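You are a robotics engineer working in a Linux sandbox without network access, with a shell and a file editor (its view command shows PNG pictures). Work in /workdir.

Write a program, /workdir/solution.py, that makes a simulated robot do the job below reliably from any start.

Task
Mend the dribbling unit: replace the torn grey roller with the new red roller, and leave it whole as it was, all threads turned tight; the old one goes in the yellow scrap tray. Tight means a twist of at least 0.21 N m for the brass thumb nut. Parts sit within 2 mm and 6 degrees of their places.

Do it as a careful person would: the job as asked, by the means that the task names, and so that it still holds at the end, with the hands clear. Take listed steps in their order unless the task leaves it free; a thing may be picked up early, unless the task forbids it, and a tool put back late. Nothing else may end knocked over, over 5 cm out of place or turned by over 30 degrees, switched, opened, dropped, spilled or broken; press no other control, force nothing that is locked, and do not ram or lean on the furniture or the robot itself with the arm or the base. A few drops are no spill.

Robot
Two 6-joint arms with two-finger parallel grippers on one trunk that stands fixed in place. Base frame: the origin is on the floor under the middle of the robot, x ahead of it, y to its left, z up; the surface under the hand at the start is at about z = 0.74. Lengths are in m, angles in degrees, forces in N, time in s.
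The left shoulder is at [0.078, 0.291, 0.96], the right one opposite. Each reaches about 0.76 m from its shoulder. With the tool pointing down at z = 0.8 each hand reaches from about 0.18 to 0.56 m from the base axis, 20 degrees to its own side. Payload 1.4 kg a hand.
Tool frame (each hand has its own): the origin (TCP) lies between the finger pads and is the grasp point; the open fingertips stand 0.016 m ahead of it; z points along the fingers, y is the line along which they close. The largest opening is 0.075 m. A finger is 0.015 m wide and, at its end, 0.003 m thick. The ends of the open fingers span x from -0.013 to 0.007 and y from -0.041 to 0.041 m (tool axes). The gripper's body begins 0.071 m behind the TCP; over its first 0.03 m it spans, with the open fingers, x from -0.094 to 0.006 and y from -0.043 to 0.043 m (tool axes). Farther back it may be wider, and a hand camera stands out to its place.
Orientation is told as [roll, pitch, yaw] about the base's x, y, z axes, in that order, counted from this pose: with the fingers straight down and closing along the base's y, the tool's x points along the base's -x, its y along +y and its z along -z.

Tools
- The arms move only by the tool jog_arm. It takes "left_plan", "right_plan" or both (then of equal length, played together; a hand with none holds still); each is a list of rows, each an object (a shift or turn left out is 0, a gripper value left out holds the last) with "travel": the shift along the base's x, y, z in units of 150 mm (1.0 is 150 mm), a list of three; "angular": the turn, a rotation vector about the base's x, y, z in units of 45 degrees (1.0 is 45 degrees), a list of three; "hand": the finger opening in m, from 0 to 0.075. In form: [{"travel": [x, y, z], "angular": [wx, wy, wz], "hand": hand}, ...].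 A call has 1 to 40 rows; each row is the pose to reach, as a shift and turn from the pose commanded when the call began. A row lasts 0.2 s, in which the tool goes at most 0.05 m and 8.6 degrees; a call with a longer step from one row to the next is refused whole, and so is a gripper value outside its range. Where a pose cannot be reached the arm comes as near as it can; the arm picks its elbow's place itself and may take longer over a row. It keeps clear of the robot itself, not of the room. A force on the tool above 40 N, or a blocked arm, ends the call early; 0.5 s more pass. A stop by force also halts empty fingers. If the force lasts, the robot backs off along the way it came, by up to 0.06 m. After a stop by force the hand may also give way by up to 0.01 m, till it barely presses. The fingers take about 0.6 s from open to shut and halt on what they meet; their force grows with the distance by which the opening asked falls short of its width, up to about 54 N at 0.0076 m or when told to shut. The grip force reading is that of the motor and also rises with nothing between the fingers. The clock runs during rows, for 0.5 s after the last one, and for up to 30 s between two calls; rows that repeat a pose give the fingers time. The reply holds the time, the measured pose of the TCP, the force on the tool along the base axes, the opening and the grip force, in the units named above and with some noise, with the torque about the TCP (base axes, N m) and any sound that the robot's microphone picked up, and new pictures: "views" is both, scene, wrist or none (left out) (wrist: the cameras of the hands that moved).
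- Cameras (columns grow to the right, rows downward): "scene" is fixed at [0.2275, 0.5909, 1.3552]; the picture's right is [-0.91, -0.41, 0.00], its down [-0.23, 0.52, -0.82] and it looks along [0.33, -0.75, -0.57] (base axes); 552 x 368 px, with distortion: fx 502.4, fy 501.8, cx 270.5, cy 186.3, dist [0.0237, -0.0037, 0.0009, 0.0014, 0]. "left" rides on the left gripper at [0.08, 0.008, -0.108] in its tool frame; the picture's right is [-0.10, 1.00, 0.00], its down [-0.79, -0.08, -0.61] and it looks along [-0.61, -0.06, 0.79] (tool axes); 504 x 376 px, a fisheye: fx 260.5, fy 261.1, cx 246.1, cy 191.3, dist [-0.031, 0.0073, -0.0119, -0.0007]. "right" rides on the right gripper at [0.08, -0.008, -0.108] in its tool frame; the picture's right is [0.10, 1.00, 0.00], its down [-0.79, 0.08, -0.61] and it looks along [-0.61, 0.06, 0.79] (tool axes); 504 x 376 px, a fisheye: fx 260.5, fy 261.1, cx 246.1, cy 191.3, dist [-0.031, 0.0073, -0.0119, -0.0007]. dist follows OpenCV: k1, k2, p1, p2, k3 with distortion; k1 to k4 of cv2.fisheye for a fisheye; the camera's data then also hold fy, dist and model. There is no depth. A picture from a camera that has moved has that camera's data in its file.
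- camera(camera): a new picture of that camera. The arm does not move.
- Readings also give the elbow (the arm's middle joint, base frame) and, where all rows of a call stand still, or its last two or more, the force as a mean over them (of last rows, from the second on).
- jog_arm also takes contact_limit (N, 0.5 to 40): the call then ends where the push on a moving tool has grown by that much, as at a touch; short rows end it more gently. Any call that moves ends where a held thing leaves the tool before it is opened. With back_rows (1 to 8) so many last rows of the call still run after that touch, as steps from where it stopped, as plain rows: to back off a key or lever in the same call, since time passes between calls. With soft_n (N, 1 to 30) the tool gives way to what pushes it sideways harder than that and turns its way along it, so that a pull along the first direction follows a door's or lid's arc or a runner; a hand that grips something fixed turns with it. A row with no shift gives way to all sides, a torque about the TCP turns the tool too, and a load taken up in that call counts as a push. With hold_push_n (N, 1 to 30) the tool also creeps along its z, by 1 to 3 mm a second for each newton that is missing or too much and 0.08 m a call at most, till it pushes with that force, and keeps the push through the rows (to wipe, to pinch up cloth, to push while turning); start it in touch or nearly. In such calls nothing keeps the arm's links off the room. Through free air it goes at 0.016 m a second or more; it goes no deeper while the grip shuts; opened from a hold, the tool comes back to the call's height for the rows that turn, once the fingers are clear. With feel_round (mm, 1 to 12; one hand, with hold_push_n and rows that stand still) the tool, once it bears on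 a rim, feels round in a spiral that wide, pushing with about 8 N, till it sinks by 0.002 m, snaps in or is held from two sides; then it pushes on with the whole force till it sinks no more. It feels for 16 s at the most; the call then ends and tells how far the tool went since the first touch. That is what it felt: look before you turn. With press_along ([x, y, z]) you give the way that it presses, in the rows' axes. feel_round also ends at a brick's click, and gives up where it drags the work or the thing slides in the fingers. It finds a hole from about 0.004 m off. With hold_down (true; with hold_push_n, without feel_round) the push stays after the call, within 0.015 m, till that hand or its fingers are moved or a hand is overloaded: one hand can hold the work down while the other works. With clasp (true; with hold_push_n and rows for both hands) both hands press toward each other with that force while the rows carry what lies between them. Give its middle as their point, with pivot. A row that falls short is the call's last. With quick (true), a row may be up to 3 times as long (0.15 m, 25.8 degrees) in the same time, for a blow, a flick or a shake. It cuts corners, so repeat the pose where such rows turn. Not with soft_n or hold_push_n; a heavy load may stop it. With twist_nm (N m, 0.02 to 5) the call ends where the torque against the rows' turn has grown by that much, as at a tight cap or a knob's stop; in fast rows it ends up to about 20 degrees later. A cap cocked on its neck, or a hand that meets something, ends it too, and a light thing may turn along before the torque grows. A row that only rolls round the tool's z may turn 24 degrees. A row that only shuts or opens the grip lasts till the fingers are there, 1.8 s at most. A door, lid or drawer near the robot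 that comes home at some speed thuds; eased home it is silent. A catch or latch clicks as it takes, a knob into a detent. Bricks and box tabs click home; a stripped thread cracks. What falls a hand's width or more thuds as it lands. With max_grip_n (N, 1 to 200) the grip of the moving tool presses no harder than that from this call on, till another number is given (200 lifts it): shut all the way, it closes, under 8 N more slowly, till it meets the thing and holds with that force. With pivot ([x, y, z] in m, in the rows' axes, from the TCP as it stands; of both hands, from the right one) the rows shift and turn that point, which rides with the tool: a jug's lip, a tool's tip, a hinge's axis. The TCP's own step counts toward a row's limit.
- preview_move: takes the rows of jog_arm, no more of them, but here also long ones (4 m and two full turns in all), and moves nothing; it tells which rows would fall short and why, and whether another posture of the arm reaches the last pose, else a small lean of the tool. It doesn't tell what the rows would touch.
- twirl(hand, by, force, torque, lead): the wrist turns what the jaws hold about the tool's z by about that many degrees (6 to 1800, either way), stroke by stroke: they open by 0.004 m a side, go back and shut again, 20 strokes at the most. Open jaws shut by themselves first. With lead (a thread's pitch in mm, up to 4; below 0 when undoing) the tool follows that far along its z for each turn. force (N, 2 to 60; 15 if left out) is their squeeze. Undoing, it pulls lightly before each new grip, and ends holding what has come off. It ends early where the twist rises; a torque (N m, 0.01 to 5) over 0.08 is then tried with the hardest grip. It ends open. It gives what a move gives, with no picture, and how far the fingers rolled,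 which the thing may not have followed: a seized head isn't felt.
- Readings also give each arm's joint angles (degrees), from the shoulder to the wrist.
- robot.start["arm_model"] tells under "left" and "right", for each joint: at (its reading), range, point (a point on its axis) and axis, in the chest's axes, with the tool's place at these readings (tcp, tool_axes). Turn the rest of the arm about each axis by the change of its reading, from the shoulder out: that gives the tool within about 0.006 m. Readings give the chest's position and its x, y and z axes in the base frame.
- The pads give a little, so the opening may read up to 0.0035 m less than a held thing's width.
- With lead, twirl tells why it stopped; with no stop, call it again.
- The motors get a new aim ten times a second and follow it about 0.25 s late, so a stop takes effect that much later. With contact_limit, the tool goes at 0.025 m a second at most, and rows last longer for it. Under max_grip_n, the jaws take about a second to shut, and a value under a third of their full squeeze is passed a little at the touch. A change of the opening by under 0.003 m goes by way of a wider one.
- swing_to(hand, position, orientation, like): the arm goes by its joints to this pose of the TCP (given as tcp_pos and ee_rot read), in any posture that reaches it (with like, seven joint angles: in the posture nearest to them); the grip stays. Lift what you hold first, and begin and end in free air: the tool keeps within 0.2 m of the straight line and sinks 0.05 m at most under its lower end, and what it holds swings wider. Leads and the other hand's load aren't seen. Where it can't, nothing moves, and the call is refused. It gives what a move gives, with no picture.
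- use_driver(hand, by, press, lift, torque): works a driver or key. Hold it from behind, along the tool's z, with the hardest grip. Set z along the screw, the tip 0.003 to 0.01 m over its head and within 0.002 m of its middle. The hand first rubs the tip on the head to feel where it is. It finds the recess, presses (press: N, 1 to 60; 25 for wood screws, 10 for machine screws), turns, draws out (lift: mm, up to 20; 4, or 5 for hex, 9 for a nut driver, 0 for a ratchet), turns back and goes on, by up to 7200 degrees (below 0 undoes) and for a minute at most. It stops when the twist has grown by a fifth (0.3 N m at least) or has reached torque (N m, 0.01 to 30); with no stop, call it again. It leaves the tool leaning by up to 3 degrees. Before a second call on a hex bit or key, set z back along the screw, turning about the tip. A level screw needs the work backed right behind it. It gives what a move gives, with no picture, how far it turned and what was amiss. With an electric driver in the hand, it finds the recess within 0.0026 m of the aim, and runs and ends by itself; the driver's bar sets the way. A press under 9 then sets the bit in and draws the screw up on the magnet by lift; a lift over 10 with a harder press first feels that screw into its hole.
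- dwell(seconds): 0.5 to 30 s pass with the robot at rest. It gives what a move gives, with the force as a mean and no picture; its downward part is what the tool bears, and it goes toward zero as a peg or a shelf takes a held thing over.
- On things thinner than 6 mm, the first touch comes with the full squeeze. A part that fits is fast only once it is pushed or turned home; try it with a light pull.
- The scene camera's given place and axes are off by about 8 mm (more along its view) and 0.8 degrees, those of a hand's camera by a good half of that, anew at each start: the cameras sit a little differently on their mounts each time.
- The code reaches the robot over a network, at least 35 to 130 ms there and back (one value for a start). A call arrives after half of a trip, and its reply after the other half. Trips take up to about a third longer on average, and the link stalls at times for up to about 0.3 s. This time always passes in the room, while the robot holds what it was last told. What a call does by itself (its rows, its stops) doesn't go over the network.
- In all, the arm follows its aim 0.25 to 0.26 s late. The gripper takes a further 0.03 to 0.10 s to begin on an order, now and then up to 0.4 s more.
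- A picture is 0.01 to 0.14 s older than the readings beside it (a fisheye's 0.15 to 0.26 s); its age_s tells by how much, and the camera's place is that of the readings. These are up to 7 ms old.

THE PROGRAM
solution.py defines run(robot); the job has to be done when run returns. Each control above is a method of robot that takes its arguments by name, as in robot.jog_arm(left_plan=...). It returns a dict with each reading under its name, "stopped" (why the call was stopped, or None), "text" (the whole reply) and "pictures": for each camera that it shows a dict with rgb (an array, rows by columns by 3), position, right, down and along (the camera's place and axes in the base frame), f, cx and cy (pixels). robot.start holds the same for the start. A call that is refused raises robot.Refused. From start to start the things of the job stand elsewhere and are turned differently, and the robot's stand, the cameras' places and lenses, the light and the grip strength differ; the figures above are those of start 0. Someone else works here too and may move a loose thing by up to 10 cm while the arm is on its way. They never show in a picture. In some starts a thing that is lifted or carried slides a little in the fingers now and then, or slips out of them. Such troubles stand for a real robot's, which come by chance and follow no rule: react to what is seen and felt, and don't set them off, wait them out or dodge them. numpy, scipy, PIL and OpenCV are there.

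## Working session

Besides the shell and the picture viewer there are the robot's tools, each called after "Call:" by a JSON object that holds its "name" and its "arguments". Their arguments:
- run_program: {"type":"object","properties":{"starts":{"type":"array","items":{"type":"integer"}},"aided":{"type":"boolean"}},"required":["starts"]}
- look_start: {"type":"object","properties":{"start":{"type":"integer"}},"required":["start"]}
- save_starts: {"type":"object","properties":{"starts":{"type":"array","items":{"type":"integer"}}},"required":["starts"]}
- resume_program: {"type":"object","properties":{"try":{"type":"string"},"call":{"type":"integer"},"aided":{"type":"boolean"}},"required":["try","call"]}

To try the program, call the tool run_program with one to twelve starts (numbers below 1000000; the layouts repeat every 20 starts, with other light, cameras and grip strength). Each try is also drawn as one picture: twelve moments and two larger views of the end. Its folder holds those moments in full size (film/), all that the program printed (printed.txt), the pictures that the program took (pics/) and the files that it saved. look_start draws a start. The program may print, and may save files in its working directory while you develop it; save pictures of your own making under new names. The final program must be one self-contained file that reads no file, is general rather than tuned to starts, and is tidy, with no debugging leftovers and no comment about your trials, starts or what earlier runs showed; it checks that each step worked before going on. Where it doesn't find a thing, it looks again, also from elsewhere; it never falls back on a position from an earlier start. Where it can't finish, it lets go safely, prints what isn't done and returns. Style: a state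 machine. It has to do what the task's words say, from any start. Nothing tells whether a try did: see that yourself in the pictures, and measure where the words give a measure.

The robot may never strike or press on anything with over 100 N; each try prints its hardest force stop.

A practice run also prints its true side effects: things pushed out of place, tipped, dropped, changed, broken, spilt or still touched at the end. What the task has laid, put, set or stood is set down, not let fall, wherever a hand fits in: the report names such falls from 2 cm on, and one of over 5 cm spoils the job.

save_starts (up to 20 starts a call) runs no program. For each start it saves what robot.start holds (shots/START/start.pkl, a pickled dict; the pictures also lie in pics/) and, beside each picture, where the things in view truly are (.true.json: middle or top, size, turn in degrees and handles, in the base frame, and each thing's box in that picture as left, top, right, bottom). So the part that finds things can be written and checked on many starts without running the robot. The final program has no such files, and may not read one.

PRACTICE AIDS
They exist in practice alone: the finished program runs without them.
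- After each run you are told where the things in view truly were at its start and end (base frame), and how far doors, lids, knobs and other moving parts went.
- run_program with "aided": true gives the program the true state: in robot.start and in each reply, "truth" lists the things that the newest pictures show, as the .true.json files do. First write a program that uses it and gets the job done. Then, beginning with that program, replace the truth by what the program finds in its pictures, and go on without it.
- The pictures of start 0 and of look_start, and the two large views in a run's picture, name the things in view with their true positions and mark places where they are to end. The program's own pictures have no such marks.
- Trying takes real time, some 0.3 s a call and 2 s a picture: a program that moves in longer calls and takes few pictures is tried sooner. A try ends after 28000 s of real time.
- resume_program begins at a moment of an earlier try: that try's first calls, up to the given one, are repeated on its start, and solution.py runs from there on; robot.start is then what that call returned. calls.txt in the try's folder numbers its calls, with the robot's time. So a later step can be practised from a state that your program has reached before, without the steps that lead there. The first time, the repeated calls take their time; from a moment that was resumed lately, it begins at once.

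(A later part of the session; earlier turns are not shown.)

```bash
cd /workdir; cut -c1-220 runs/022_start2/printed.txt | head -300
```

```text
  11|   travel l (442 250 969.1 y0 t25) lag [1.6 -0.2 -0.9 0.0 -0.4 0.2] o74.9 F[-1.7 1.1 -0.2] T-0.06 0.01 -0.04 2s
  13|     refit c4 0.57 m0.63 (485 51 733.3 y-2 t1) [3.7 -7.7 -6.7 1.0 -0.2 -0.5]
  13|     learn left (442 250 972.3 y0 t25) 0.63 n313 [0.0 0.0 3.2 -1.0 0.2 0.0]
  13|     refit c6 0.60 m0.63 (513 173 752.3 y97 t0) [-0.6 -1.2 -0.7 0.0 -0.2 -0.2]
  13|     refit c6 0.48 m0.53 (511 174 755.2 y-83 t1) [-2.1 -0.2 2.2 0.1 -0.5 -0.3]
  13|     refit c5 0.40 m0.44 (488 -208 742.4 y6 t6) [-27.9 -29.5 2.4 2.2 -5.2 -34.4]
  13|     refit c5 0.39 m0.44 (489 -208 742.4 y-174 t6) [-27.8 -29.4 2.4 2.2 -5.2 -34.3]
  14|   travel l (440 49 969.8 y-15 t25) lag [-0.2 -0.6 -0.2 0.1 0.1 0.1] o74.9 F[-4.5 2.3 -2.3] T-0.04 0.00 -0.04 3s
  16|     refit c4 0.56 m0.60 (491 46 743.3 y-2 t0) [-2.8 0.2 3.3 -0.4 -0.3 -0.4]
  16|     learn left (435 48 966.9 y-15 t25) 0.60 n367 [-5.1 -0.9 -3.0 0.4 0.3 -0.4]
  17|   travel l (338 170 960.1 y0 t7) lag [-2.2 0.3 0.1 0.1 0.6 0.2] o74.9 F[2.8 -1.4 0.5] T0.02 0.00 -0.03 2s
  20|   travel l (239 359 970.1 y-1 t5) lag [-0.8 -0.8 0.1 -0.1 0.2 -0.5] o74.9 F[1.1 0.4 0.9] T0.05 -0.02 -0.02 1s
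  21|   travel r (441 -250 970.0 y-0 t25) lag [1.2 0.2 0.0 -0.0 -0.4 -0.2] o74.8 F[-2.6 -0.6 -1.4] T0.02 0.01 0.05 1s
  23|     refit c4 0.54 m0.60 (493 61 751.4 y2 t3) [-8.3 -7.9 11.4 1.5 -2.3 1.0]
  23|     refit c4 0.01 m0.04 (666 -422 752.4 y59 t2) [-5.5 -16.6 12.4 0.7 -2.1 2.5]
  23|     learn right (419 -254 968.5 y-4 t23) 0.04 n16 [-22.0 -4.5 -1.6 -1.4 2.3 -4.1]
  24|   travel r (440 -51 969.9 y15 t25) lag [0.2 -0.7 -0.1 -0.2 -0.1 0.1] o74.8 F[-3.4 -3.1 -2.0] T0.07 0.02 0.02 3s
  26|     refit c4 0.52 m0.57 (487 49 744.9 y-3 t0) [-3.9 -1.0 4.9 0.4 -0.3 0.2]
  26|     refit c4 0.02 m0.05 (617 -394 736.8 y-119 t1) [-7.7 -1.6 -3.2 -0.5 -1.0 -4.9]
  26|     refit c4 0.00 m0.14 (764 -20 748.1 y-35 t1) [16.0 -11.3 8.1 1.0 0.2 3.7]
  26|     learn right (440 -51 966.0 y16 t25) 0.14 n46 [-0.4 -0.5 -3.9 -0.4 0.3 0.4]
  27|   travel r (338 -171 960.7 y-0 t7) lag [-2.1 -0.5 0.7 -0.1 0.6 -0.1] o74.8 F[3.8 1.4 0.2] T-0.05 0.00 0.01 3s
  29|     refit c4 0.55 m0.60 (484 51 742.2 y-3 t1) [-3.0 1.4 2.2 0.8 -0.3 0.6]
  29|     refit c4 0.02 m0.07 (597 -425 735.0 y50 t1) [-6.6 2.8 -5.0 -1.1 -0.9 1.8]
  29|     refit c4 0.05 m0.10 (599 -423 734.4 y-129 t2) [-4.6 5.6 -5.6 0.2 -1.6 2.8]
  29|     learn right (340 -171 962.4 y0 t7) 0.10 n22 [1.9 -0.8 1.7 -0.8 0.3 0.1]
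  29|   survey =========> REMOVE_NUTS 53s
  29|   __init__ right -25 95 1s
  30|   travel r (499 -10 851.2 y93 t30) lag [-0.9 0.5 0.9 0.2 -0.4 0.6] o38.4 F[-7.0 -3.9 -0.6] T0.00 -0.06 0.04 4s
  32|     learn right (500 -13 851.2 y93 t30) 0.58 n460 [0.6 -2.2 0.1 -0.2 0.3 -0.1]
  35|     learn right (500 -12 828.4 y93 t30) 0.60 n446 [0.6 -0.7 0.1 0.0 0.2 0.1]
  38|     learn right (493 -10 825.0 y32 t30) 0.58 n528 [-0.8 -0.2 -2.1 -0.1 -0.1 -0.1]
  41|     learn right (497 -2 830.9 y-28 t31) 0.57 n514 [1.7 1.2 1.1 -0.3 -0.5 -0.2]
  44|   stroke 120 False h0.3 r (500 -14 815.5 y93 t29) lag [0.6 -2.8 0.2 -0.5 -0.1 0.2] o26.0 F[-7.6 -3.6 -1.7] T0.02 -0.31 -0.05 [507.0 102.0 803.0] y-90 t0 [507.0 -2.0 803.0] y29 t0 8s
  47|   stroke 121 False h0.7 r (500 -12 815.6 y93 t30) lag [0.8 -1.6 -0.1 -0.1 -0.0 0.5] o26.3 F[-7.7 -3.4 -1.5] T0.12 -0.27 -0.06 [507.0 102.0 803.0] y-90 t0 [507.0 -2.0 804.0] y149 t0 10s
  50|   stroke 121 False h1.0 r (500 -12 815.3 y93 t30) lag [0.8 -1.6 -0.7 -0.4 -0.2 0.2] o26.0 F[-7.1 -3.3 -0.7] T0.07 -0.19 -0.06 [507.0 102.0 803.0] y-90 t0 [507.0 -2.0 804.0] y-88 t0 9s
  53|   stroke 121 False h1.3 r (500 -12 815.5 y93 t30) lag [0.2 -0.8 -0.8 -0.2 0.0 0.3] o26.2 F[-0.5 0.3 -0.3] T0.06 0.08 0.02 [507.0 102.0 803.0] y-90 t0 [507.0 -2.0 804.0] y32 t0 8s
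  56|   stroke 120 False h1.7 r (500 -12 817.2 y92 t30) lag [0.7 -1.6 0.6 -0.1 0.0 -0.2] o26.9 F[-6.3 -3.0 -0.5] T0.09 -0.01 -0.08 [507.0 102.0 803.0] y-90 t0 [507.0 -2.0 805.0] y153 t0 8s
  59|   stroke 120 False h2.0 r (500 -12 816.7 y93 t30) lag [0.3 -1.6 -0.2 -0.2 0.0 -0.1] o25.6 F[-6.2 -3.2 -2.3] T0.03 0.07 -0.04 [507.0 102.0 803.0] y-90 t0 [507.0 -2.0 805.0] y-87 t0 8s
  62|   stroke 121 False h2.3 r (499 -12 817.2 y93 t30) lag [-0.1 -1.3 -0.0 -0.2 -0.1 0.1] o26.6 F[-0.4 -0.6 -0.3] T0.08 0.08 0.02 [507.0 102.0 803.0] y-90 t0 [507.0 -2.0 805.0] y33 t0 7s
  65|   stroke 121 False h2.7 r (500 -12 818.1 y93 t30) lag [0.2 -1.1 0.5 -0.0 -0.0 0.1] o26.4 F[-5.6 -3.0 -3.3] T0.02 0.05 -0.05 [507.0 102.0 803.0] y-90 t0 [507.0 -2.0 806.0] y153 t0 6s
  68|   stroke 120 False h3.0 r (500 -12 817.5 y93 t30) lag [0.2 -1.3 -0.5 -0.4 -0.1 0.1] o25.5 F[-8.8 -3.8 -2.2] T0.16 -0.24 -0.07 [507.0 102.0 803.0] y-90 t0 [507.0 -2.0 806.0] y-86 t0 6s
  71|   stroke 120 False h3.3 r (500 -12 818.5 y92 t30) lag [0.4 -0.9 0.2 0.0 0.0 -0.2] o26.8 F[-7.2 -2.1 -1.7] T-0.02 -0.04 -0.04 [507.0 102.0 803.0] y-90 t0 [507.0 -2.0 806.0] y34 t0 7s
  74|   stroke 120 False h3.7 r (500 -12 818.9 y92 t30) lag [0.4 -1.0 0.3 0.0 0.2 -0.3] o26.7 F[-5.4 -3.1 -0.8] T0.09 -0.01 -0.05 [507.0 102.0 803.0] y-90 t0 [507.0 -2.0 807.0] y154 t0 6s
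  77|   stroke 121 False h4.0 r (500 -12 819.8 y93 t30) lag [0.8 -1.5 0.9 -0.0 -0.0 0.2] o26.0 F[-6.7 -2.6 -2.6] T0.07 -0.03 -0.08 [507.0 102.0 803.0] y-90 t0 [507.0 -2.0 807.0] y-86 t0 6s
  80|   stroke 120 False h4.4 r (500 -12 820.6 y92 t30) lag [0.4 -0.8 1.3 0.1 -0.0 -0.3] o26.6 F[-4.6 -2.4 -0.9] T-0.01 0.13 -0.02 [507.0 102.0 803.0] y-90 t0 [507.0 -2.0 807.0] y34 t0 6s
  83|   stroke 121 False h4.7 r (500 -13 819.4 y93 t30) lag [0.6 -2.2 -0.2 -0.4 0.2 0.0] o26.9 F[-7.3 -3.5 -1.6] T0.16 -0.21 -0.05 [507.0 102.0 803.0] y-90 t0 [507.0 -2.0 808.0] y154 t0 7s
  86|   stroke 121 False h5.0 r (500 -13 819.1 y93 t30) lag [0.8 -1.9 -0.9 -0.4 0.0 0.2] o26.1 F[-7.1 -3.1 -3.0] T0.18 -0.30 -0.09 [507.0 102.0 803.0] y-90 t0 [507.0 -2.0 808.0] y-85 t0 7s
  89|   stroke 121 False h5.4 r (500 -13 820.1 y93 t30) lag [0.7 -2.1 -0.2 -0.3 0.0 0.2] o26.8 F[-6.3 -3.3 -0.8] T0.12 -0.21 -0.05 [507.0 102.0 803.0] y-90 t0 [507.0 -2.0 808.0] y35 t0 6s
  92|   stroke 121 False h5.7 r (500 -11 822.1 y93 t30) lag [0.7 0.2 1.4 0.3 -0.1 0.1] o26.8 F[-7.1 -2.8 -2.0] T0.10 -0.02 -0.06 [507.0 102.0 803.0] y-90 t0 [507.0 -2.0 809.0] y156 t0 6s
  95|   stroke 121 False h6.0 r (500 -12 822.5 y93 t30) lag [0.7 -1.4 1.5 -0.3 -0.2 0.1] o25.9 F[-6.0 -3.5 -0.8] T-0.05 -0.01 -0.04 [507.0 102.0 803.0] y-90 t0 [507.0 -2.0 811.0] y-84 t0 7s
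  98|   stroke 121 False h6.0 r (500 -12 823.6 y93 t30) lag [0.7 -0.8 2.4 -0.2 -0.3 0.4] o26.5 F[-6.4 -4.0 -0.6] T-0.03 -0.08 0.04 [507.0 102.0 803.0] y-90 t0 [507.0 -2.0 810.0] y37 t1 6s
 101|   stroke 81 False h6.0 r (496 -11 821.6 y53 t30) lag [0.1 -1.5 0.3 -0.0 0.0 0.6] o26.6 F[-2.2 -2.0 0.3] T-0.02 -0.01 -0.01 [507.0 102.0 803.0] y-90 t0 [507.0 -2.0 809.0] y116 t0 5s
 102|   rise r (496 -11 832.3 y53 t30) lag [0.2 -0.7 0.1 -0.2 0.1 0.6] o26.6 F[5.7 3.2 -1.8] T0.02 -0.13 -0.01 1s
 102|   comes_off True 1s
 103|   rise r (495 -10 878.3 y53 t30) lag [-1.4 -0.5 1.0 -0.1 0.1 0.8] o26.6 F[5.8 3.1 -0.3] T-0.01 -0.03 -0.02 2s
 105|     learn right (494 -11 877.3 y53 t30) 0.64 n476 [-0.9 -0.3 -0.9 0.2 -0.2 -0.0]
 105|     refit c5 0.77 m0.84 (497 -7 856.1 y-2 t0) [0.0 -0.9 -1.6 -0.7 0.3 0.0]
 105|   lift brass thumb nut [507.0 102.0 803.0] y-90 t0 [505.0 -3.0 863.0] y116 t1 5s
 105|   choose (385 -13 740.0 y-0 t0) 1s
 106|   travel r (380 -18 805.1 y56 t30) lag [-1.5 -0.9 -1.0 -0.2 0.3 -0.0] o26.6 F[3.6 2.6 -1.5] T-0.05 0.05 0.05 4s
 108|     learn right (379 -21 803.9 y56 t30) 0.65 n265 [-0.8 -2.9 -1.2 0.1 0.2 0.1]
 108|     refit c5 0.69 m0.74 (382 -17 782.9 y0 t0) [0.0 -0.2 0.1 -0.0 -0.3 -0.0]
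Trying to take the thumb nuts off: something lies where the brass thumb nut was to go
 109|   rise r (381 -21 851.0 y56 t30) lag [-0.3 -0.7 1.0 -0.2 0.1 -0.2] o26.6 F[0.2 0.1 -2.9] T0.06 0.00 0.02 3s
 111|     learn right (381 -20 851.9 y56 t30) 0.68 n310 [-0.2 0.2 0.7 -0.2 0.2 0.1]
 111|     refit c5 0.53 m0.56 (384 -17 830.9 y0 t1) [0.1 -0.1 -0.0 -0.2 -0.0 0.0]
 111|   choose (370 -58 740.0 y-0 t0) 1s
 112|   travel r (366 -63 806.0 y56 t30) lag [-0.9 -0.6 -0.1 -0.1 0.3 0.1] o26.6 F[1.2 2.2 0.4] T-0.05 0.05 -0.04 4s
 114|     learn right (365 -62 806.2 y56 t31) 0.65 n190 [-0.3 1.0 0.4 0.0 -0.3 -0.0]
 114|     refit c5 0.72 m0.78 (368 -58 785.2 y0 t0) [-0.1 0.2 -0.0 0.2 0.1 -0.0]
 115|   creep r (366 -63 770.2 y56 t30) lag [-2.0 -1.8 -1.0 -0.1 0.5 0.2] o26.6 F[0.4 0.6 0.2] T-0.02 0.04 -0.01 3s
 117|     learn right (366 -64 770.5 y55 t30) 0.66 n136 [0.2 0.0 0.2 0.0 -0.1 -0.2]
 117|     refit c5 0.61 m0.66 (369 -59 749.3 y-0 t0) [0.0 0.2 -0.1 0.1 -0.2 -0.0]
 118|   press r (366 -64 759.9 y55 t30) lag [-2.1 -2.5 -11.5 -0.2 0.6 0.1] o26.6 F[-5.2 -4.2 13.8] T-0.11 0.01 -0.04 3s
 119|   lower [1.8 -0.3][507.0 102.0 803.0] y-90 t0 [380.0 -60.0 747.0] y119 t0 4s
 121|   rise r (366 -64 790.1 y55 t30) lag [0.1 0.5 0.1 0.0 0.1 0.1] o39.0 F[2.3 1.8 -1.8] T0.04 -0.02 0.03 1s
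 123|     learn right (366 -64 790.0 y56 t30) 0.65 n208 [0.1 -0.4 -0.2 -0.0 0.1 0.0]
 123|     refit c5 0.69 m0.76 (368 -60 740.6 y-0 t0) [-0.2 -0.5 1.0 -0.3 0.1 0.0]
 123|   release [507.0 102.0 803.0] y-90 t0 [380.0 -60.0 747.0] y119 t0 | [491.0 50.0 797.0] y-90 t0 | [476.0 50.0 778.0] y-90 t0 | [512.0 177.0 753.0] y9 t0 5s
 123|   recover =========> REMOVE_NUTS 31s
 123|   __init__ left -85 35 1s
 124|   travel r (239 -360 969.0 y-0 t5) lag [-0.8 0.5 -1.0 0.1 0.4 -0.1] o39.0 F[-1.7 1.3 -1.8] T0.02 -0.02 -0.01 3s
 125|   travel l (500 93 851.4 y33 t30) lag [0.7 -2.3 1.1 -0.3 -0.3 0.3] o38.1 F[-3.4 2.5 0.6] T-0.03 0.01 -0.02 3s
 127|     learn left (501 93 851.1 y33 t31) 0.57 n412 [1.3 0.3 -0.3 -0.0 -0.8 -0.2]
 130|     learn left (499 94 829.2 y33 t31) 0.54 n477 [-0.6 -0.8 0.3 0.4 -0.3 0.2]
 133|     learn left (498 100 827.5 y-28 t29) 0.60 n528 [-1.7 0.3 -1.3 -0.0 1.1 -0.1]
 136|     learn left (504 103 830.5 y-88 t30) 0.63 n407 [0.6 0.0 1.2 0.6 0.1 0.0]
 139|   stroke 120 False h0.3 l (499 95 815.2 y33 t30) lag [-0.8 -0.7 -0.0 -0.4 -0.1 0.0] o25.9 F[-4.4 2.8 0.5] T-0.09 -0.18 -0.06 [507.0 102.0 803.0] y32 t0 [380.0 -60.0 747.0] y119 t0 7s
 142|   stroke 121 False h0.7 l (499 95 815.2 y33 t30) lag [0.1 -0.4 -0.4 0.1 0.1 0.3] o26.5 F[-6.1 3.8 -0.1] T-0.26 -0.22 -0.07 [507.0 102.0 804.0] y152 t0 [380.0 -60.0 747.0] y119 t0 9s
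 145|   stroke 121 False h1.0 l (500 95 815.3 y33 t30) lag [0.2 -0.3 -0.6 0.1 -0.3 0.4] o26.7 F[-3.3 2.6 -0.6] T0.05 0.03 -0.01 [507.0 102.0 804.0] y-86 t0 [380.0 -60.0 747.0] y119 t0 7s
 148|   stroke 121 False h1.3 l (500 96 816.0 y33 t30) lag [0.9 0.3 -0.3 0.0 -0.3 0.3] o25.8 F[-5.5 3.9 -2.1] T-0.03 -0.20 -0.07 [507.0 102.0 804.0] y35 t0 [380.0 -60.0 747.0] y119 t0 8s
 151|   stroke 121 False h1.7 l (500 95 815.4 y33 t30) lag [0.2 0.0 -1.2 0.2 -0.1 0.1] o26.8 F[-4.2 3.7 -0.7] T-0.03 -0.19 -0.06 [507.0 102.0 805.0] y155 t0 [380.0 -60.0 747.0] y119 t0 7s
 154|   stroke 121 False h2.0 l (500 95 816.1 y33 t30) lag [0.3 0.0 -0.8 0.1 -0.1 0.5] o26.7 F[-6.2 4.5 0.3] T-0.22 -0.35 -0.04 [507.0 102.0 805.0] y-84 t0 [380.0 -60.0 747.0] y119 t0 7s
 157|   stroke 121 False h2.3 l (499 95 815.6 y33 t30) lag [0.1 -0.6 -1.7 -0.3 -0.1 0.2] o26.1 F[-2.9 3.3 -1.6] T0.07 0.06 -0.06 [507.0 102.0 805.0] y36 t0 [380.0 -60.0 747.0] y119 t0 8s
 160|   stroke 121 False h2.7 l (499 95 816.8 y33 t30) lag [0.1 -0.4 -0.8 -0.0 -0.1 0.2] o27.0 F[-5.4 3.2 0.3] T0.01 -0.16 -0.06 [507.0 102.0 806.0] y157 t0 [380.0 -60.0 747.0] y119 t0 8s
 163|   stroke 121 False h3.0 l (500 96 818.2 y33 t31) lag [0.7 0.1 0.3 0.4 -0.4 -0.1] o26.6 F[-4.5 3.6 -0.3] T0.06 -0.01 -0.03 [507.0 102.0 806.0] y-83 t0 [380.0 -60.0 747.0] y119 t0 6s
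 166|   stroke 121 False h3.4 l (499 95 818.5 y33 t30) lag [-0.1 -0.3 0.2 -0.2 0.2 0.3] o25.8 F[-5.3 3.7 -2.2] T-0.02 -0.12 -0.05 [507.0 102.0 806.0] y37 t0 [380.0 -60.0 747.0] y119 t0 7s
 169|   stroke 121 False h3.7 l (500 95 818.3 y33 t30) lag [0.7 0.0 -0.3 0.0 -0.2 0.1] o26.8 F[-2.6 2.0 1.2] T0.19 -0.03 -0.08 [507.0 102.0 807.0] y158 t0 [380.0 -60.0 747.0] y119 t0 6s
 172|   stroke 120 False h4.0 l (500 95 817.3 y33 t30) lag [0.2 -0.7 -1.6 -0.2 0.1 0.1] o26.9 F[-4.1 2.4 0.2] T0.08 -0.01 0.00 [507.0 102.0 807.0] y-82 t0 [380.0 -60.0 747.0] y119 t0 6s
 175|   stroke 121 False h4.4 l (499 95 818.8 y33 t30) lag [-0.0 -0.7 -0.5 0.0 0.0 0.4] o25.9 F[-5.0 3.3 0.5] T-0.08 -0.18 -0.06 [507.0 102.0 807.0] y38 t0 [380.0 -60.0 747.0] y119 t0 7s
 178|   stroke 121 False h4.7 l (500 96 820.0 y33 t30) lag [0.4 0.8 0.4 0.2 -0.2 0.2] o27.0 F[-4.9 3.7 0.0] T-0.05 -0.22 -0.07 [507.0 102.0 808.0] y158 t0 [380.0 -60.0 747.0] y119 t0 6s
 181|   stroke 121 False h5.0 l (500 95 819.7 y33 t30) lag [0.2 -0.8 -0.2 -0.1 -0.3 0.2] o26.8 F[-0.2 1.2 -3.4] T0.05 0.07 -0.06 [507.0 102.0 808.0] y-81 t0 [380.0 -60.0 747.0] y119 t0 6s
 184|   stroke 121 False h5.4 l (499 95 820.0 y33 t30) lag [-0.3 -0.1 -0.3 -0.0 -0.5 0.2] o25.5 F[3.6 -2.7 2.7] T0.01 0.22 0.05 [507.0 102.0 808.0] y38 t0 [380.0 -60.0 747.0] y119 t0 7s
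 187|   stroke 121 False h5.7 l (500 96 821.0 y33 t30) lag [0.7 0.3 0.4 0.2 -0.1 0.2] o26.8 F[-0.4 -0.3 0.8] T0.08 -0.09 0.01 [507.0 102.0 809.0] y158 t0 [380.0 -60.0 747.0] y119 t0 6s
 190|   stroke 121 False h6.0 l (499 95 821.6 y33 t30) lag [-0.1 -0.5 0.6 -0.0 -0.2 0.6] o26.2 F[-4.7 4.7 0.4] T-0.03 -0.03 0.00 [507.0 102.0 810.0] y-80 t0 [380.0 -60.0 747.0] y119 t0 5s
 193|   stroke 121 False h6.0 l (499 95 822.2 y33 t30) lag [-0.3 -0.0 0.9 0.0 0.0 0.5] o26.2 F[-2.9 3.3 0.6] T-0.10 0.00 -0.02 [507.0 102.0 811.0] y39 t1 [380.0 -60.0 747.0] y119 t0 6s
 196|   stroke 81 False h6.0 l (498 98 821.5 y-7 t30) lag [-0.6 -0.5 0.3 -0.1 0.1 0.7] o26.8 F[-4.4 2.7 0.7] T-0.05 -0.03 -0.04 [507.0 102.0 810.0] y120 t1 [380.0 -60.0 747.0] y119 t0 5s
 197|   rise l (498 99 831.5 y-7 t30) lag [-0.4 0.1 -0.8 -0.0 0.2 0.7] o26.8 F[0.3 -0.1 -2.7] T-0.06 -0.01 0.04 1s
 197|   comes_off True 1s
 198|   rise l (499 100 877.3 y-7 t30) lag [0.1 0.9 0.1 0.1 0.2 0.7] o26.8 F[4.1 -1.9 -0.7] T-0.02 0.00 0.02 2s
 200|     learn left (498 100 876.7 y-7 t30) 0.58 n418 [-0.6 -0.2 -1.1 -0.3 -0.2 -0.1]
 200|     refit c5 0.72 m0.80 (503 99 857.5 y-2 t0) [0.2 0.1 0.3 0.0 0.2 -0.0]
 200|   lift brass thumb nut [506.0 103.0 865.0] y120 t1 [380.0 -60.0 747.0] y119 t0 5s
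 200|   choose (385 107 740.0 y-0 t0) 1s
 201|   travel l (377 109 803.6 y-4 t30) lag [-1.8 1.3 -0.6 0.1 0.2 0.2] o26.8 F[1.3 -0.7 -0.7] T0.01 0.00 -0.01 4s
 203|     learn left (376 111 803.6 y-4 t30) 0.64 n267 [-0.7 2.5 -0.0 0.2 -0.0 0.4]
 203|     refit c5 0.61 m0.64 (382 111 784.7 y1 t0) [-0.4 -0.1 0.3 -0.2 -0.6 -0.0]
 204|   creep l (380 106 768.8 y-4 t30) lag [-1.4 0.2 -0.7 -0.0 0.0 0.1] o26.8 F[-2.8 1.6 0.6] T0.01 -0.02 0.02 3s
 206|     learn left (381 108 768.2 y-5 t30) 0.66 n174 [1.5 1.4 -0.4 -0.3 -0.3 -0.4]
 206|     refit c5 0.68 m0.71 (387 107 749.1 y-1 t1) [0.4 -0.1 -0.2 -0.1 0.5 -0.0]
 207|   press l (381 109 757.8 y-5 t29) lag [-2.1 1.1 -11.4 0.4 0.4 -0.1] o26.8 F[-3.3 0.6 8.3] T0.01 0.01 0.03 3s
 208|   lower [1.9 -0.8][389.0 106.0 747.0] y121 t1 [380.0 -60.0 747.0] y119 t0 3s
 210|   rise l (380 109 787.9 y-5 t29) lag [-0.1 0.2 0.1 0.0 0.2 0.0] o38.9 F[1.5 -1.1 -2.6] T-0.02 -0.03 0.03 1s
 212|     learn left (379 107 787.4 y-5 t29) 0.66 n244 [-0.8 -0.9 -0.5 0.0 -0.1 0.0]
 212|     refit c5 0.64 m0.68 (385 107 739.9 y-1 t0) [-1.9 0.1 0.7 0.5 -0.5 -0.0]
 212|   release [389.0 106.0 747.0] y121 t0 [380.0 -60.0 747.0] y119 t0 | [491.0 50.0 797.0] y-90 t0 | [476.0 50.0 778.0] y-90 t0 | [512.0 177.0 753.0] y9 t0 5s
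 212|   remove_nuts =========> REMOVE_BRIDGE 189s
 212|   merits [[16.0, 12.0, -inf, -inf, -inf, -inf], [11.0, -inf, -inf, -inf, -inf, -inf]] 0s
 212|   merits [[16.0, 13.0, 10.0, 13.0, 13.0, 10.0], [16.0, 13.0, 10.0, 11.0, 13.0, 10.0]] 2s
 213|   travel l (498 47 859.5 y-3 t30) lag [1.3 0.4 0.2 0.3 0.2 -0.2] o69.8 F[-5.2 2.9 0.3] T-0.08 -0.03 -0.04 5s
 215|     learn left (498 46 859.5 y-3 t30) 0.55 n415 [-0.3 -0.8 0.0 -0.1 -0.0 -0.1]
 215|     refit c4 0.67 m0.69 (502 46 785.9 y-2 t0) [0.3 -0.1 -0.1 -0.1 0.1 -0.1]
 216|   creep l (496 46 830.4 y-2 t30) lag [0.5 0.1 -1.5 0.1 0.1 0.0] o69.8 F[0.5 -0.4 0.8] T0.04 0.05 -0.01 2s
 218|     learn left (497 46 829.9 y-2 t30) 0.59 n537 [0.3 0.5 -0.3 -0.0 -0.3 -0.3]
 218|     refit c4 0.72 m0.75 (502 46 785.9 y-3 t0) [0.2 -0.1 -0.0 -0.0 -0.0 -0.2]
 219|   creep l (496 48 815.0 y-3 t30) lag [-0.1 1.2 -0.9 -0.1 -0.1 0.2] o69.8 F[1.4 -0.3 1.4] T-0.01 0.02 0.03 1s
 221|   rise l (496 47 859.3 y-3 t30) lag [-0.2 0.7 -1.5 0.2 0.4 -0.1] o51.0 F[-0.7 -0.7 -3.7] T-0.05 -0.03 0.04 2s
 223|     learn left (496 47 858.3 y-3 t29) 0.62 n421 [0.4 -0.0 -1.2 0.3 0.2 -0.1]
 223|     refit c4 0.70 m0.81 (502 47 829.7 y-3 t1) [0.3 0.9 -0.2 -0.0 0.1 0.1]
 223|   lift blue clamp bridge [491.0 51.0 841.0] y-91 t1 5s
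 223|   choose (340 47 740.0 y30 t0) 0s
 224|   travel l (333 43 811.7 y30 t30) lag [-0.8 -1.1 -1.8 -0.1 0.1 0.4] o51.0 F[0.6 0.1 0.5] T-0.04 0.05 0.01 4s
 226|     learn left (334 44 811.1 y30 t31) 0.52 n158 [0.9 1.0 -0.5 0.2 -0.5 -0.1]
 226|     refit c4 0.69 m0.77 (340 47 782.7 y30 t1) [0.0 0.0 0.1 -0.0 -0.2 -0.1]
Trying to take the bridge off: something lies where the blue clamp bridge was to go
 227|   rise l (333 45 849.4 y30 t31) lag [-1.4 0.6 -0.7 0.0 0.2 0.4] o51.0 F[1.6 -2.2 -1.2] T-0.01 -0.01 -0.02 2s
 229|     learn left (332 45 850.7 y30 t30) 0.57 n127 [-1.6 -0.3 1.2 0.1 0.5 0.1]
 229|     refit c4 0.65 m0.71 (337 48 822.1 y30 t0) [0.0 -0.0 -0.1 0.1 0.1 0.1]
 229|   choose (325 92 740.0 y30 t0) 0s
 230|   travel l (319 89 813.0 y30 t30) lag [-0.3 0.5 -0.5 -0.2 0.1 -0.1] o51.0 F[-1.6 0.2 -2.1] T0.02 -0.04 0.02 5s
 232|     learn left (318 89 812.6 y30 t30) 0.58 n158 [-0.6 -0.5 -0.5 0.1 -0.2 -0.1]
 232|     refit c4 0.75 m0.79 (324 92 784.1 y30 t0) [-0.0 -0.0 0.0 -0.1 0.1 0.0]
Trying to take the bridge off: something lies where the blue clamp bridge was to go
 233|   rise l (317 89 850.0 y30 t30) lag [-1.8 0.5 -0.0 0.1 0.6 -0.4] o51.0 F[3.7 -1.7 -1.4] T0.00 0.02 0.03 2s
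 235|     learn left (314 88 851.8 y30 t30) 0.59 n157 [-2.1 -0.6 1.7 0.3 -0.1 0.6]
 235|     refit c4 0.65 m0.71 (320 91 823.4 y30 t0) [-0.0 -0.1 0.1 -0.1 -0.1 -0.1]
 235|   choose (265 77 740.0 y30 t0) 0s
 236|    ! jog_arm ["left hand out of reach, approached as far as the arm can: row 6 (row 6: the arm would meet the robot's body; short by 0.003 m and 2.0 degrees)"]
 237|   travel l (259 72 811.2 y32 t30) lag [-0.2 -0.3 -0.1 -0.2 -0.1 0.0] o51.0 F[0.8 -0.9 -0.6] T-0.01 0.00 -0.01 7s
 239|     learn left (260 74 810.6 y32 t30) 0.61 n159 [0.8 1.9 -0.5 -0.1 -0.1 0.1]
 239|     refit c4 0.75 m0.80 (265 76 782.0 y31 t1) [0.1 0.1 -0.1 0.1 0.1 0.1]
Trying to take the bridge off: something lies where the blue clamp bridge was to go
 240|   rise l (260 74 850.4 y32 t30) lag [0.2 0.3 0.4 0.3 0.2 -0.0] o51.0 F[0.1 0.5 -2.8] T-0.04 -0.04 0.04 2s
 242|     learn left (259 74 851.6 y31 t30) 0.60 n137 [-1.5 0.1 1.1 0.1 0.0 -0.3]
 242|     refit c4 0.70 m0.77 (264 77 823.0 y31 t1) [0.0 -0.0 0.1 -0.0 -0.2 -0.1]
 242|   choose (280 -28 740.0 y30 t0) 0s
 243|   travel l (273 -31 814.4 y30 t30) lag [-0.7 0.1 0.9 0.2 0.3 0.1] o51.0 F[-0.8 4.1 1.0] T-0.03 0.06 0.00 6s
 245|     learn left (274 -31 813.9 y30 t30) 0.57 n129 [1.2 -0.1 -0.5 -0.2 0.1 -0.0]
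 245|     refit c4 0.72 m0.79 (280 -28 785.3 y30 t1) [-0.0 0.0 -0.0 0.1 0.2 0.2]
Trying to take the bridge off: something lies where the blue clamp bridge was to go
 246|   rise l (275 -31 849.3 y30 t30) lag [-0.4 0.7 -0.7 0.3 0.2 0.2] o51.0 F[-0.7 1.2 -2.1] T0.00 0.04 -0.01 3s
 248|     learn left (277 -31 848.9 y31 t30) 0.51 n93 [1.3 -0.4 -0.7 0.0 0.1 0.2]
 248|     refit c4 0.65 m0.74 (282 -28 820.4 y31 t1) [0.0 0.0 0.0 0.0 -0.0 0.0]
 248|   choose (295 -58 740.0 y30 t0) 0s
 249|   travel l (289 -64 813.7 y30 t30) lag [-0.1 -2.8 0.2 -0.8 -0.2 0.3] o51.0 F[-2.1 4.8 0.0] T-0.04 0.03 0.01 6s
 251|     learn left (290 -65 812.7 y31 t30) 0.49 n131 [1.4 -0.4 -1.0 0.1 -0.0 0.3]
 251|     refit c4 0.71 m0.77 (296 -62 784.2 y31 t1) [-0.0 -0.0 -0.0 0.0 0.0 -0.0]
Trying to take the bridge off: something lies where the blue clamp bridge was to go
 252|   rise l (290 -62 849.5 y31 t30) lag [-0.5 -0.0 -0.5 0.0 0.2 0.2] o51.0 F[0.0 -0.2 -2.5] T-0.02 0.04 -0.01 3s
 254|     learn left (291 -62 850.4 y31 t30) 0.49 n96 [1.0 -0.1 0.3 0.1 0.3 0.0]
 254|     refit c4 0.65 m0.73 (296 -59 821.9 y31 t1) [-0.0 -0.0 0.0 0.0 0.0 0.0]
 254|   choose (340 47 740.0 y30 t0) 0s
 255|   travel l (335 43 812.6 y30 t30) lag [0.7 -0.3 -0.9 0.1 -0.1 -0.1] o51.0 F[1.1 -1.8 -2.3] T-0.01 -0.04 0.00 6s
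 257|     learn left (335 44 811.8 y30 t30) 0.54 n165 [-0.0 0.8 -0.9 0.0 0.1 -0.1]
 257|     refit c4 0.71 m0.77 (340 47 783.4 y30 t0) [-0.0 0.0 0.0 -0.1 -0.2 -0.1]
Trying to take the bridge off: something lies where the blue clamp bridge was to go
 258|   rise l (333 44 849.8 y30 t30) lag [-0.8 -0.2 -0.2 0.3 0.4 -0.2] o51.0 F[0.2 0.5 -2.3] T-0.03 0.05 -0.01 3s
 260|     learn left (333 47 849.5 y29 t30) 0.59 n135 [0.4 2.3 -0.6 -0.4 -0.1 -0.6]
 260|     refit c4 0.65 m0.71 (339 50 820.9 y29 t0) [0.0 0.0 -0.0 0.1 0.1 0.0]
 260|   choose (265 122 740.0 y-30 t0) 0s
 261|   travel l (258 125 814.3 y-30 t30) lag [-0.9 0.0 0.8 0.0 0.1 -0.2] o51.0 F[-1.6 1.1 -0.6] T0.05 -0.02 0.03 6s
 263|     learn left (258 124 813.6 y-30 t30) 0.62 n139 [0.1 -1.2 -0.8 0.1 -0.1 -0.0]
 263|     refit c4 0.79 m0.83 (264 121 785.0 y-30 t0) [-0.1 0.0 -0.1 0.2 0.2 0.1]
Trying to take the bridge off: something lies where the blue clamp bridge was to go
 264|   rise l (258 123 850.6 y-30 t30) lag [-1.1 -0.7 0.6 0.0 0.2 -0.5] o51.0 F[1.2 -0.3 -1.3] T-0.05 -0.07 0.00 3s
 266|     learn left (261 122 852.1 y-30 t30) 0.45 n90 [2.7 -0.7 1.4 0.2 0.3 0.2]
 266|     refit c4 0.72 m0.78 (266 119 823.5 y-30 t1) [-0.0 0.0 0.1 -0.1 -0.2 0.0]
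 266|   choose (355 212 740.0 y-0 t0) 0s
 267|   travel l (351 211 814.6 y0 t30) lag [2.8 -0.5 1.1 0.0 -0.2 0.3] o51.0 F[-2.2 0.7 1.5] T0.01 -0.02 -0.02 7s
 269|     learn left (347 211 819.4 y1 t30) 0.60 n179 [-4.5 -0.4 4.7 -0.1 0.2 0.3]
 269|     refit c4 0.74 m0.80 (353 211 790.9 y0 t0) [-0.1 -0.0 0.0 -0.2 0.1 -0.1]
 270|   creep l (344 214 775.9 y0 t30) lag [-1.4 1.6 -1.4 0.3 0.2 0.3] o51.0 F[-0.9 -0.4 0.8] T0.02 0.08 0.02 3s
 272|     learn left (345 214 774.4 y0 t30) 0.64 n137 [1.0 0.5 -1.6 -0.2 -0.0 0.2]
 272|     refit c4 0.73 m0.76 (351 214 745.8 y0 t0) [0.0 0.0 -0.1 0.1 -0.0 0.1]
 273|   press l (345 215 770.4 y0 t30) lag [-1.2 1.9 -5.3 0.4 0.1 0.1] o51.0 F[-2.8 0.8 8.3] T-0.01 0.21 0.05 3s
 274|   lower [4.2 2.1][340.0 210.0 751.0] y-88 t0 4s
 276|   rise l (346 214 800.2 y0 t30) lag [0.7 -0.4 -0.3 0.0 0.1 -0.1] o62.0 F[0.4 -0.9 -1.7] T0.02 -0.01 0.01 1s
 278|     learn left (345 216 801.4 y1 t29) 0.62 n172 [-0.6 1.3 1.1 0.1 0.4 0.5]
 278|     refit c4 0.78 m0.82 (350 215 744.4 y0 t1) [-1.6 0.7 2.2 0.2 0.7 0.2]
 278|   release [389.0 106.0 747.0] y121 t0 [380.0 -60.0 747.0] y119 t0 | [340.0 210.0 751.0] y-88 t0 | [476.0 50.0 778.0] y-90 t0 | [512.0 177.0 753.0] y9 t0 5s
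 278|   recover =========> REMOVE_BRIDGE 37s
 278|   remove_bridge =========> SCRAP_OLD 0s
 278|   merits [[12.0, 6.0, 14.0, 8.0, 6.0, 9.0, 4.0, 9.0, 6.0, -inf, -inf, -inf, -3.0, -7.0, -inf, -inf, -inf, -inf], [-inf, -inf, -inf, -inf, -inf, -inf, -inf, -inf, -inf, 12.0, 15.0, 10.0, -inf, -inf, 9.0, -7.0, 7.0, 
 278|   merits [[-inf, -inf, -inf, -inf, -inf, -inf, -inf, -inf, -inf, -inf, -inf, -inf, -inf, -inf, -inf, -2.0, -inf, -inf], [15.0, 14.0, 13.0, 11.0, 9.0, 12.0, 10.0, 10.0, 9.0, 15.0, 14.0, 13.0, 11.0, 9.0, 12.0, 10.0, 
 279|   travel l (239 361 969.8 y-0 t5) lag [-0.7 0.8 -0.3 -0.2 0.2 -0.2] o62.0 F[-1.3 0.1 -2.8] T0.04 0.01 0.02 6s
 280|   travel r (471 59 831.4 y88 t33) lag [0.1 -0.1 0.9 -0.1 -0.2 0.2] o41.9 F[-4.6 -3.8 0.1] T-0.02 -0.05 -0.08 3s
 282|     learn right (471 59 830.7 y88 t33) 0.61 n362 [0.3 -0.5 -0.7 -0.2 -0.1 -0.2]
 282|     refit c3 0.33 m0.47 (470 47 778.7 y-3 t0) [-0.0 -0.2 0.7 0.2 -0.0 -0.1]
 283|   creep r (473 59 803.1 y88 t33) lag [1.8 0.3 -0.1 0.2 -0.3 0.3] o41.9 F[-5.6 -3.5 1.4] T-0.01 -0.07 -0.03 2s
 285|     learn right (472 61 802.8 y88 t34) 0.59 n344 [-0.7 1.6 -0.2 0.1 0.1 0.3]
 285|     refit c3 0.28 m0.47 (471 47 779.0 y-2 t1) [0.1 0.0 0.3 0.4 -0.0 0.0]
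 286|   creep r (470 59 785.1 y87 t33) lag [-0.2 0.2 -1.7 0.0 0.1 0.1] o41.9 F[-5.4 -3.3 0.7] T-0.04 -0.01 0.04 1s
 288|   rise r (469 59 831.8 y87 t33) lag [-0.3 0.5 0.1 0.0 0.1 0.1] o24.5 F[-2.1 -1.2 -1.2] T0.00 -0.06 0.02 2s
 290|     learn right (469 59 831.1 y87 t33) 0.65 n242 [-0.5 -0.2 -1.0 -0.1 0.0 0.0]
 290|     refit c3 0.19 m0.58 (468 46 824.4 y-2 t1) [-0.1 -0.9 -0.8 -1.2 0.1 -0.0]
 290|     refit c3 0.19 m0.59 (468 46 824.4 y-2 t1) [-0.1 -0.9 -0.8 -1.2 0.1 -0.0]
Trying to put the torn roller in the tray: the torn grey roller does not show between the fingers
 291|   rise r (468 58 849.4 y87 t33) lag [-1.6 -0.2 -0.6 -0.1 0.4 0.2] o24.5 F[5.6 4.1 -1.2] T-0.03 -0.01 0.03 3s
 293|     learn right (467 58 848.5 y87 t33) 0.67 n213 [-0.1 0.1 -0.9 -0.1 0.2 -0.1]
 293|     refit c3 0.18 m0.57 (467 45 841.8 y-2 t2) [-0.2 -0.8 -0.8 -1.2 0.1 0.0]
 293|     refit c3 0.18 m0.57 (467 45 841.9 y-2 t2) [-0.2 -0.8 -0.8 -1.2 0.1 0.0]
Trying to put the torn roller in the tray: the torn grey roller does not show between the fingers
 294|   rise r (467 58 848.6 y87 t33) lag [-1.7 -0.4 -1.4 -0.1 0.4 0.2] o24.5 F[3.2 2.3 -1.8] T0.02 -0.02 -0.02 2s
 296|     learn right (467 58 848.9 y87 t33) 0.66 n205 [-0.3 0.2 0.1 0.1 -0.0 0.1]
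 296|     refit c3 0.17 m0.56 (466 45 842.2 y-2 t1) [-0.2 -0.8 -0.8 -1.2 0.1 -0.0]
 296|     refit c3 0.17 m0.56 (466 45 842.3 y-2 t2) [-0.2 -0.9 -0.8 -1.2 0.1 -0.0]
Trying to put the torn roller in the tray: the torn grey roller does not show between the fingers
 297|   rise r (467 58 849.0 y87 t33) lag [-1.7 -0.4 -1.1 -0.1 0.4 0.2] o24.5 F[3.0 1.7 -2.2] T0.03 0.00 0.00 2s
 299|     learn right (467 58 849.4 y87 t33) 0.69 n213 [-0.0 0.2 0.4 -0.1 -0.1 -0.0]
 299|     refit c3 0.18 m0.57 (466 46 842.7 y-2 t1) [-0.2 -0.8 -0.8 -1.2 0.1 -0.0]
 299|     refit c3 0.18 m0.57 (466 46 842.7 y-2 t2) [-0.2 -0.8 -0.8 -1.2 0.1 -0.0]
Trying to put the torn roller in the tray: the torn grey roller does not show between the fingers
 300|   rise r (467 58 849.7 y87 t33) lag [-1.7 -0.3 -0.8 -0.1 0.4 0.2] o24.5 F[2.4 1.6 -1.0] T0.02 -0.04 0.02 2s
 302|     learn right (467 58 849.9 y87 t33) 0.69 n211 [-0.0 -0.1 0.1 0.1 0.0 0.1]
 302|     refit c3 0.17 m0.56 (466 46 843.2 y-2 t1) [-0.2 -0.7 -0.8 -1.1 0.1 -0.1]
 302|     refit c3 0.17 m0.56 (466 46 843.2 y-2 t1) [-0.2 -0.7 -0.8 -1.1 0.1 -0.1]
Trying to put the torn roller in the tray: the torn grey roller does not show between the fingers
 303|   rise r (467 58 850.3 y87 t33) lag [-1.8 -0.5 -0.3 -0.1 0.4 0.1] o24.5 F[2.4 1.7 -1.4] T-0.01 -0.01 0.01 3s
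 305|     learn right (467 59 850.3 y87 t33) 0.68 n208 [0.0 0.4 -0.1 -0.0 -0.0 -0.0]
 305|     refit c3 0.18 m0.57 (466 46 843.6 y-2 t1) [-0.2 -0.8 -0.8 -1.2 0.1 -0.1]
 305|     refit c3 0.18 m0.57 (466 46 843.6 y-2 t1) [-0.2 -0.8 -0.8 -1.2 0.1 -0.1]
Trying to put the torn roller in the tray: the torn grey roller does not show between the fingers
 306|   rise r (467 59 850.5 y87 t33) lag [-1.7 -0.3 -0.0 -0.1 0.4 0.2] o24.5 F[1.2 1.5 -0.9] T-0.02 -0.06 -0.01 2s
 308|     learn right (467 59 850.6 y87 t33) 0.68 n207 [-0.0 -0.1 0.1 0.1 -0.0 -0.1]
 308|     refit c3 0.18 m0.57 (466 46 843.9 y-2 t1) [-0.2 -0.7 -0.8 -1.2 0.1 -0.1]
 308|     refit c3 0.18 m0.57 (466 46 843.9 y-2 t1) [-0.2 -0.7 -0.8 -1.2 0.1 -0.1]
Trying to put the torn roller in the tray: the torn grey roller does not show between the fingers
 309|   rise r (467 59 850.8 y87 t33) lag [-1.7 -0.3 0.2 -0.0 0.4 0.2] o24.5 F[0.7 1.1 -0.9] T0.02 -0.01 0.01 2s
 311|     learn right (467 59 850.9 y87 t33) 0.67 n204 [-0.0 0.1 0.1 -0.2 -0.0 0.0]
 311|     refit c3 0.17 m0.55 (466 46 844.1 y-2 t1) [-0.2 -0.7 -0.8 -1.2 0.1 -0.1]
 311|     refit c3 0.17 m0.55 (466 46 844.1 y-2 t1) [-0.2 -0.7 -0.8 -1.2 0.1 -0.1]
Trying to put the torn roller in the tray: the torn grey roller does not show between the fingers
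Not done: put the torn roller in the tray; fit the new roller; put the bridge back; screw the thumb nuts on tight; look the unit over
 311|   give_up =========> DONE 0s
```

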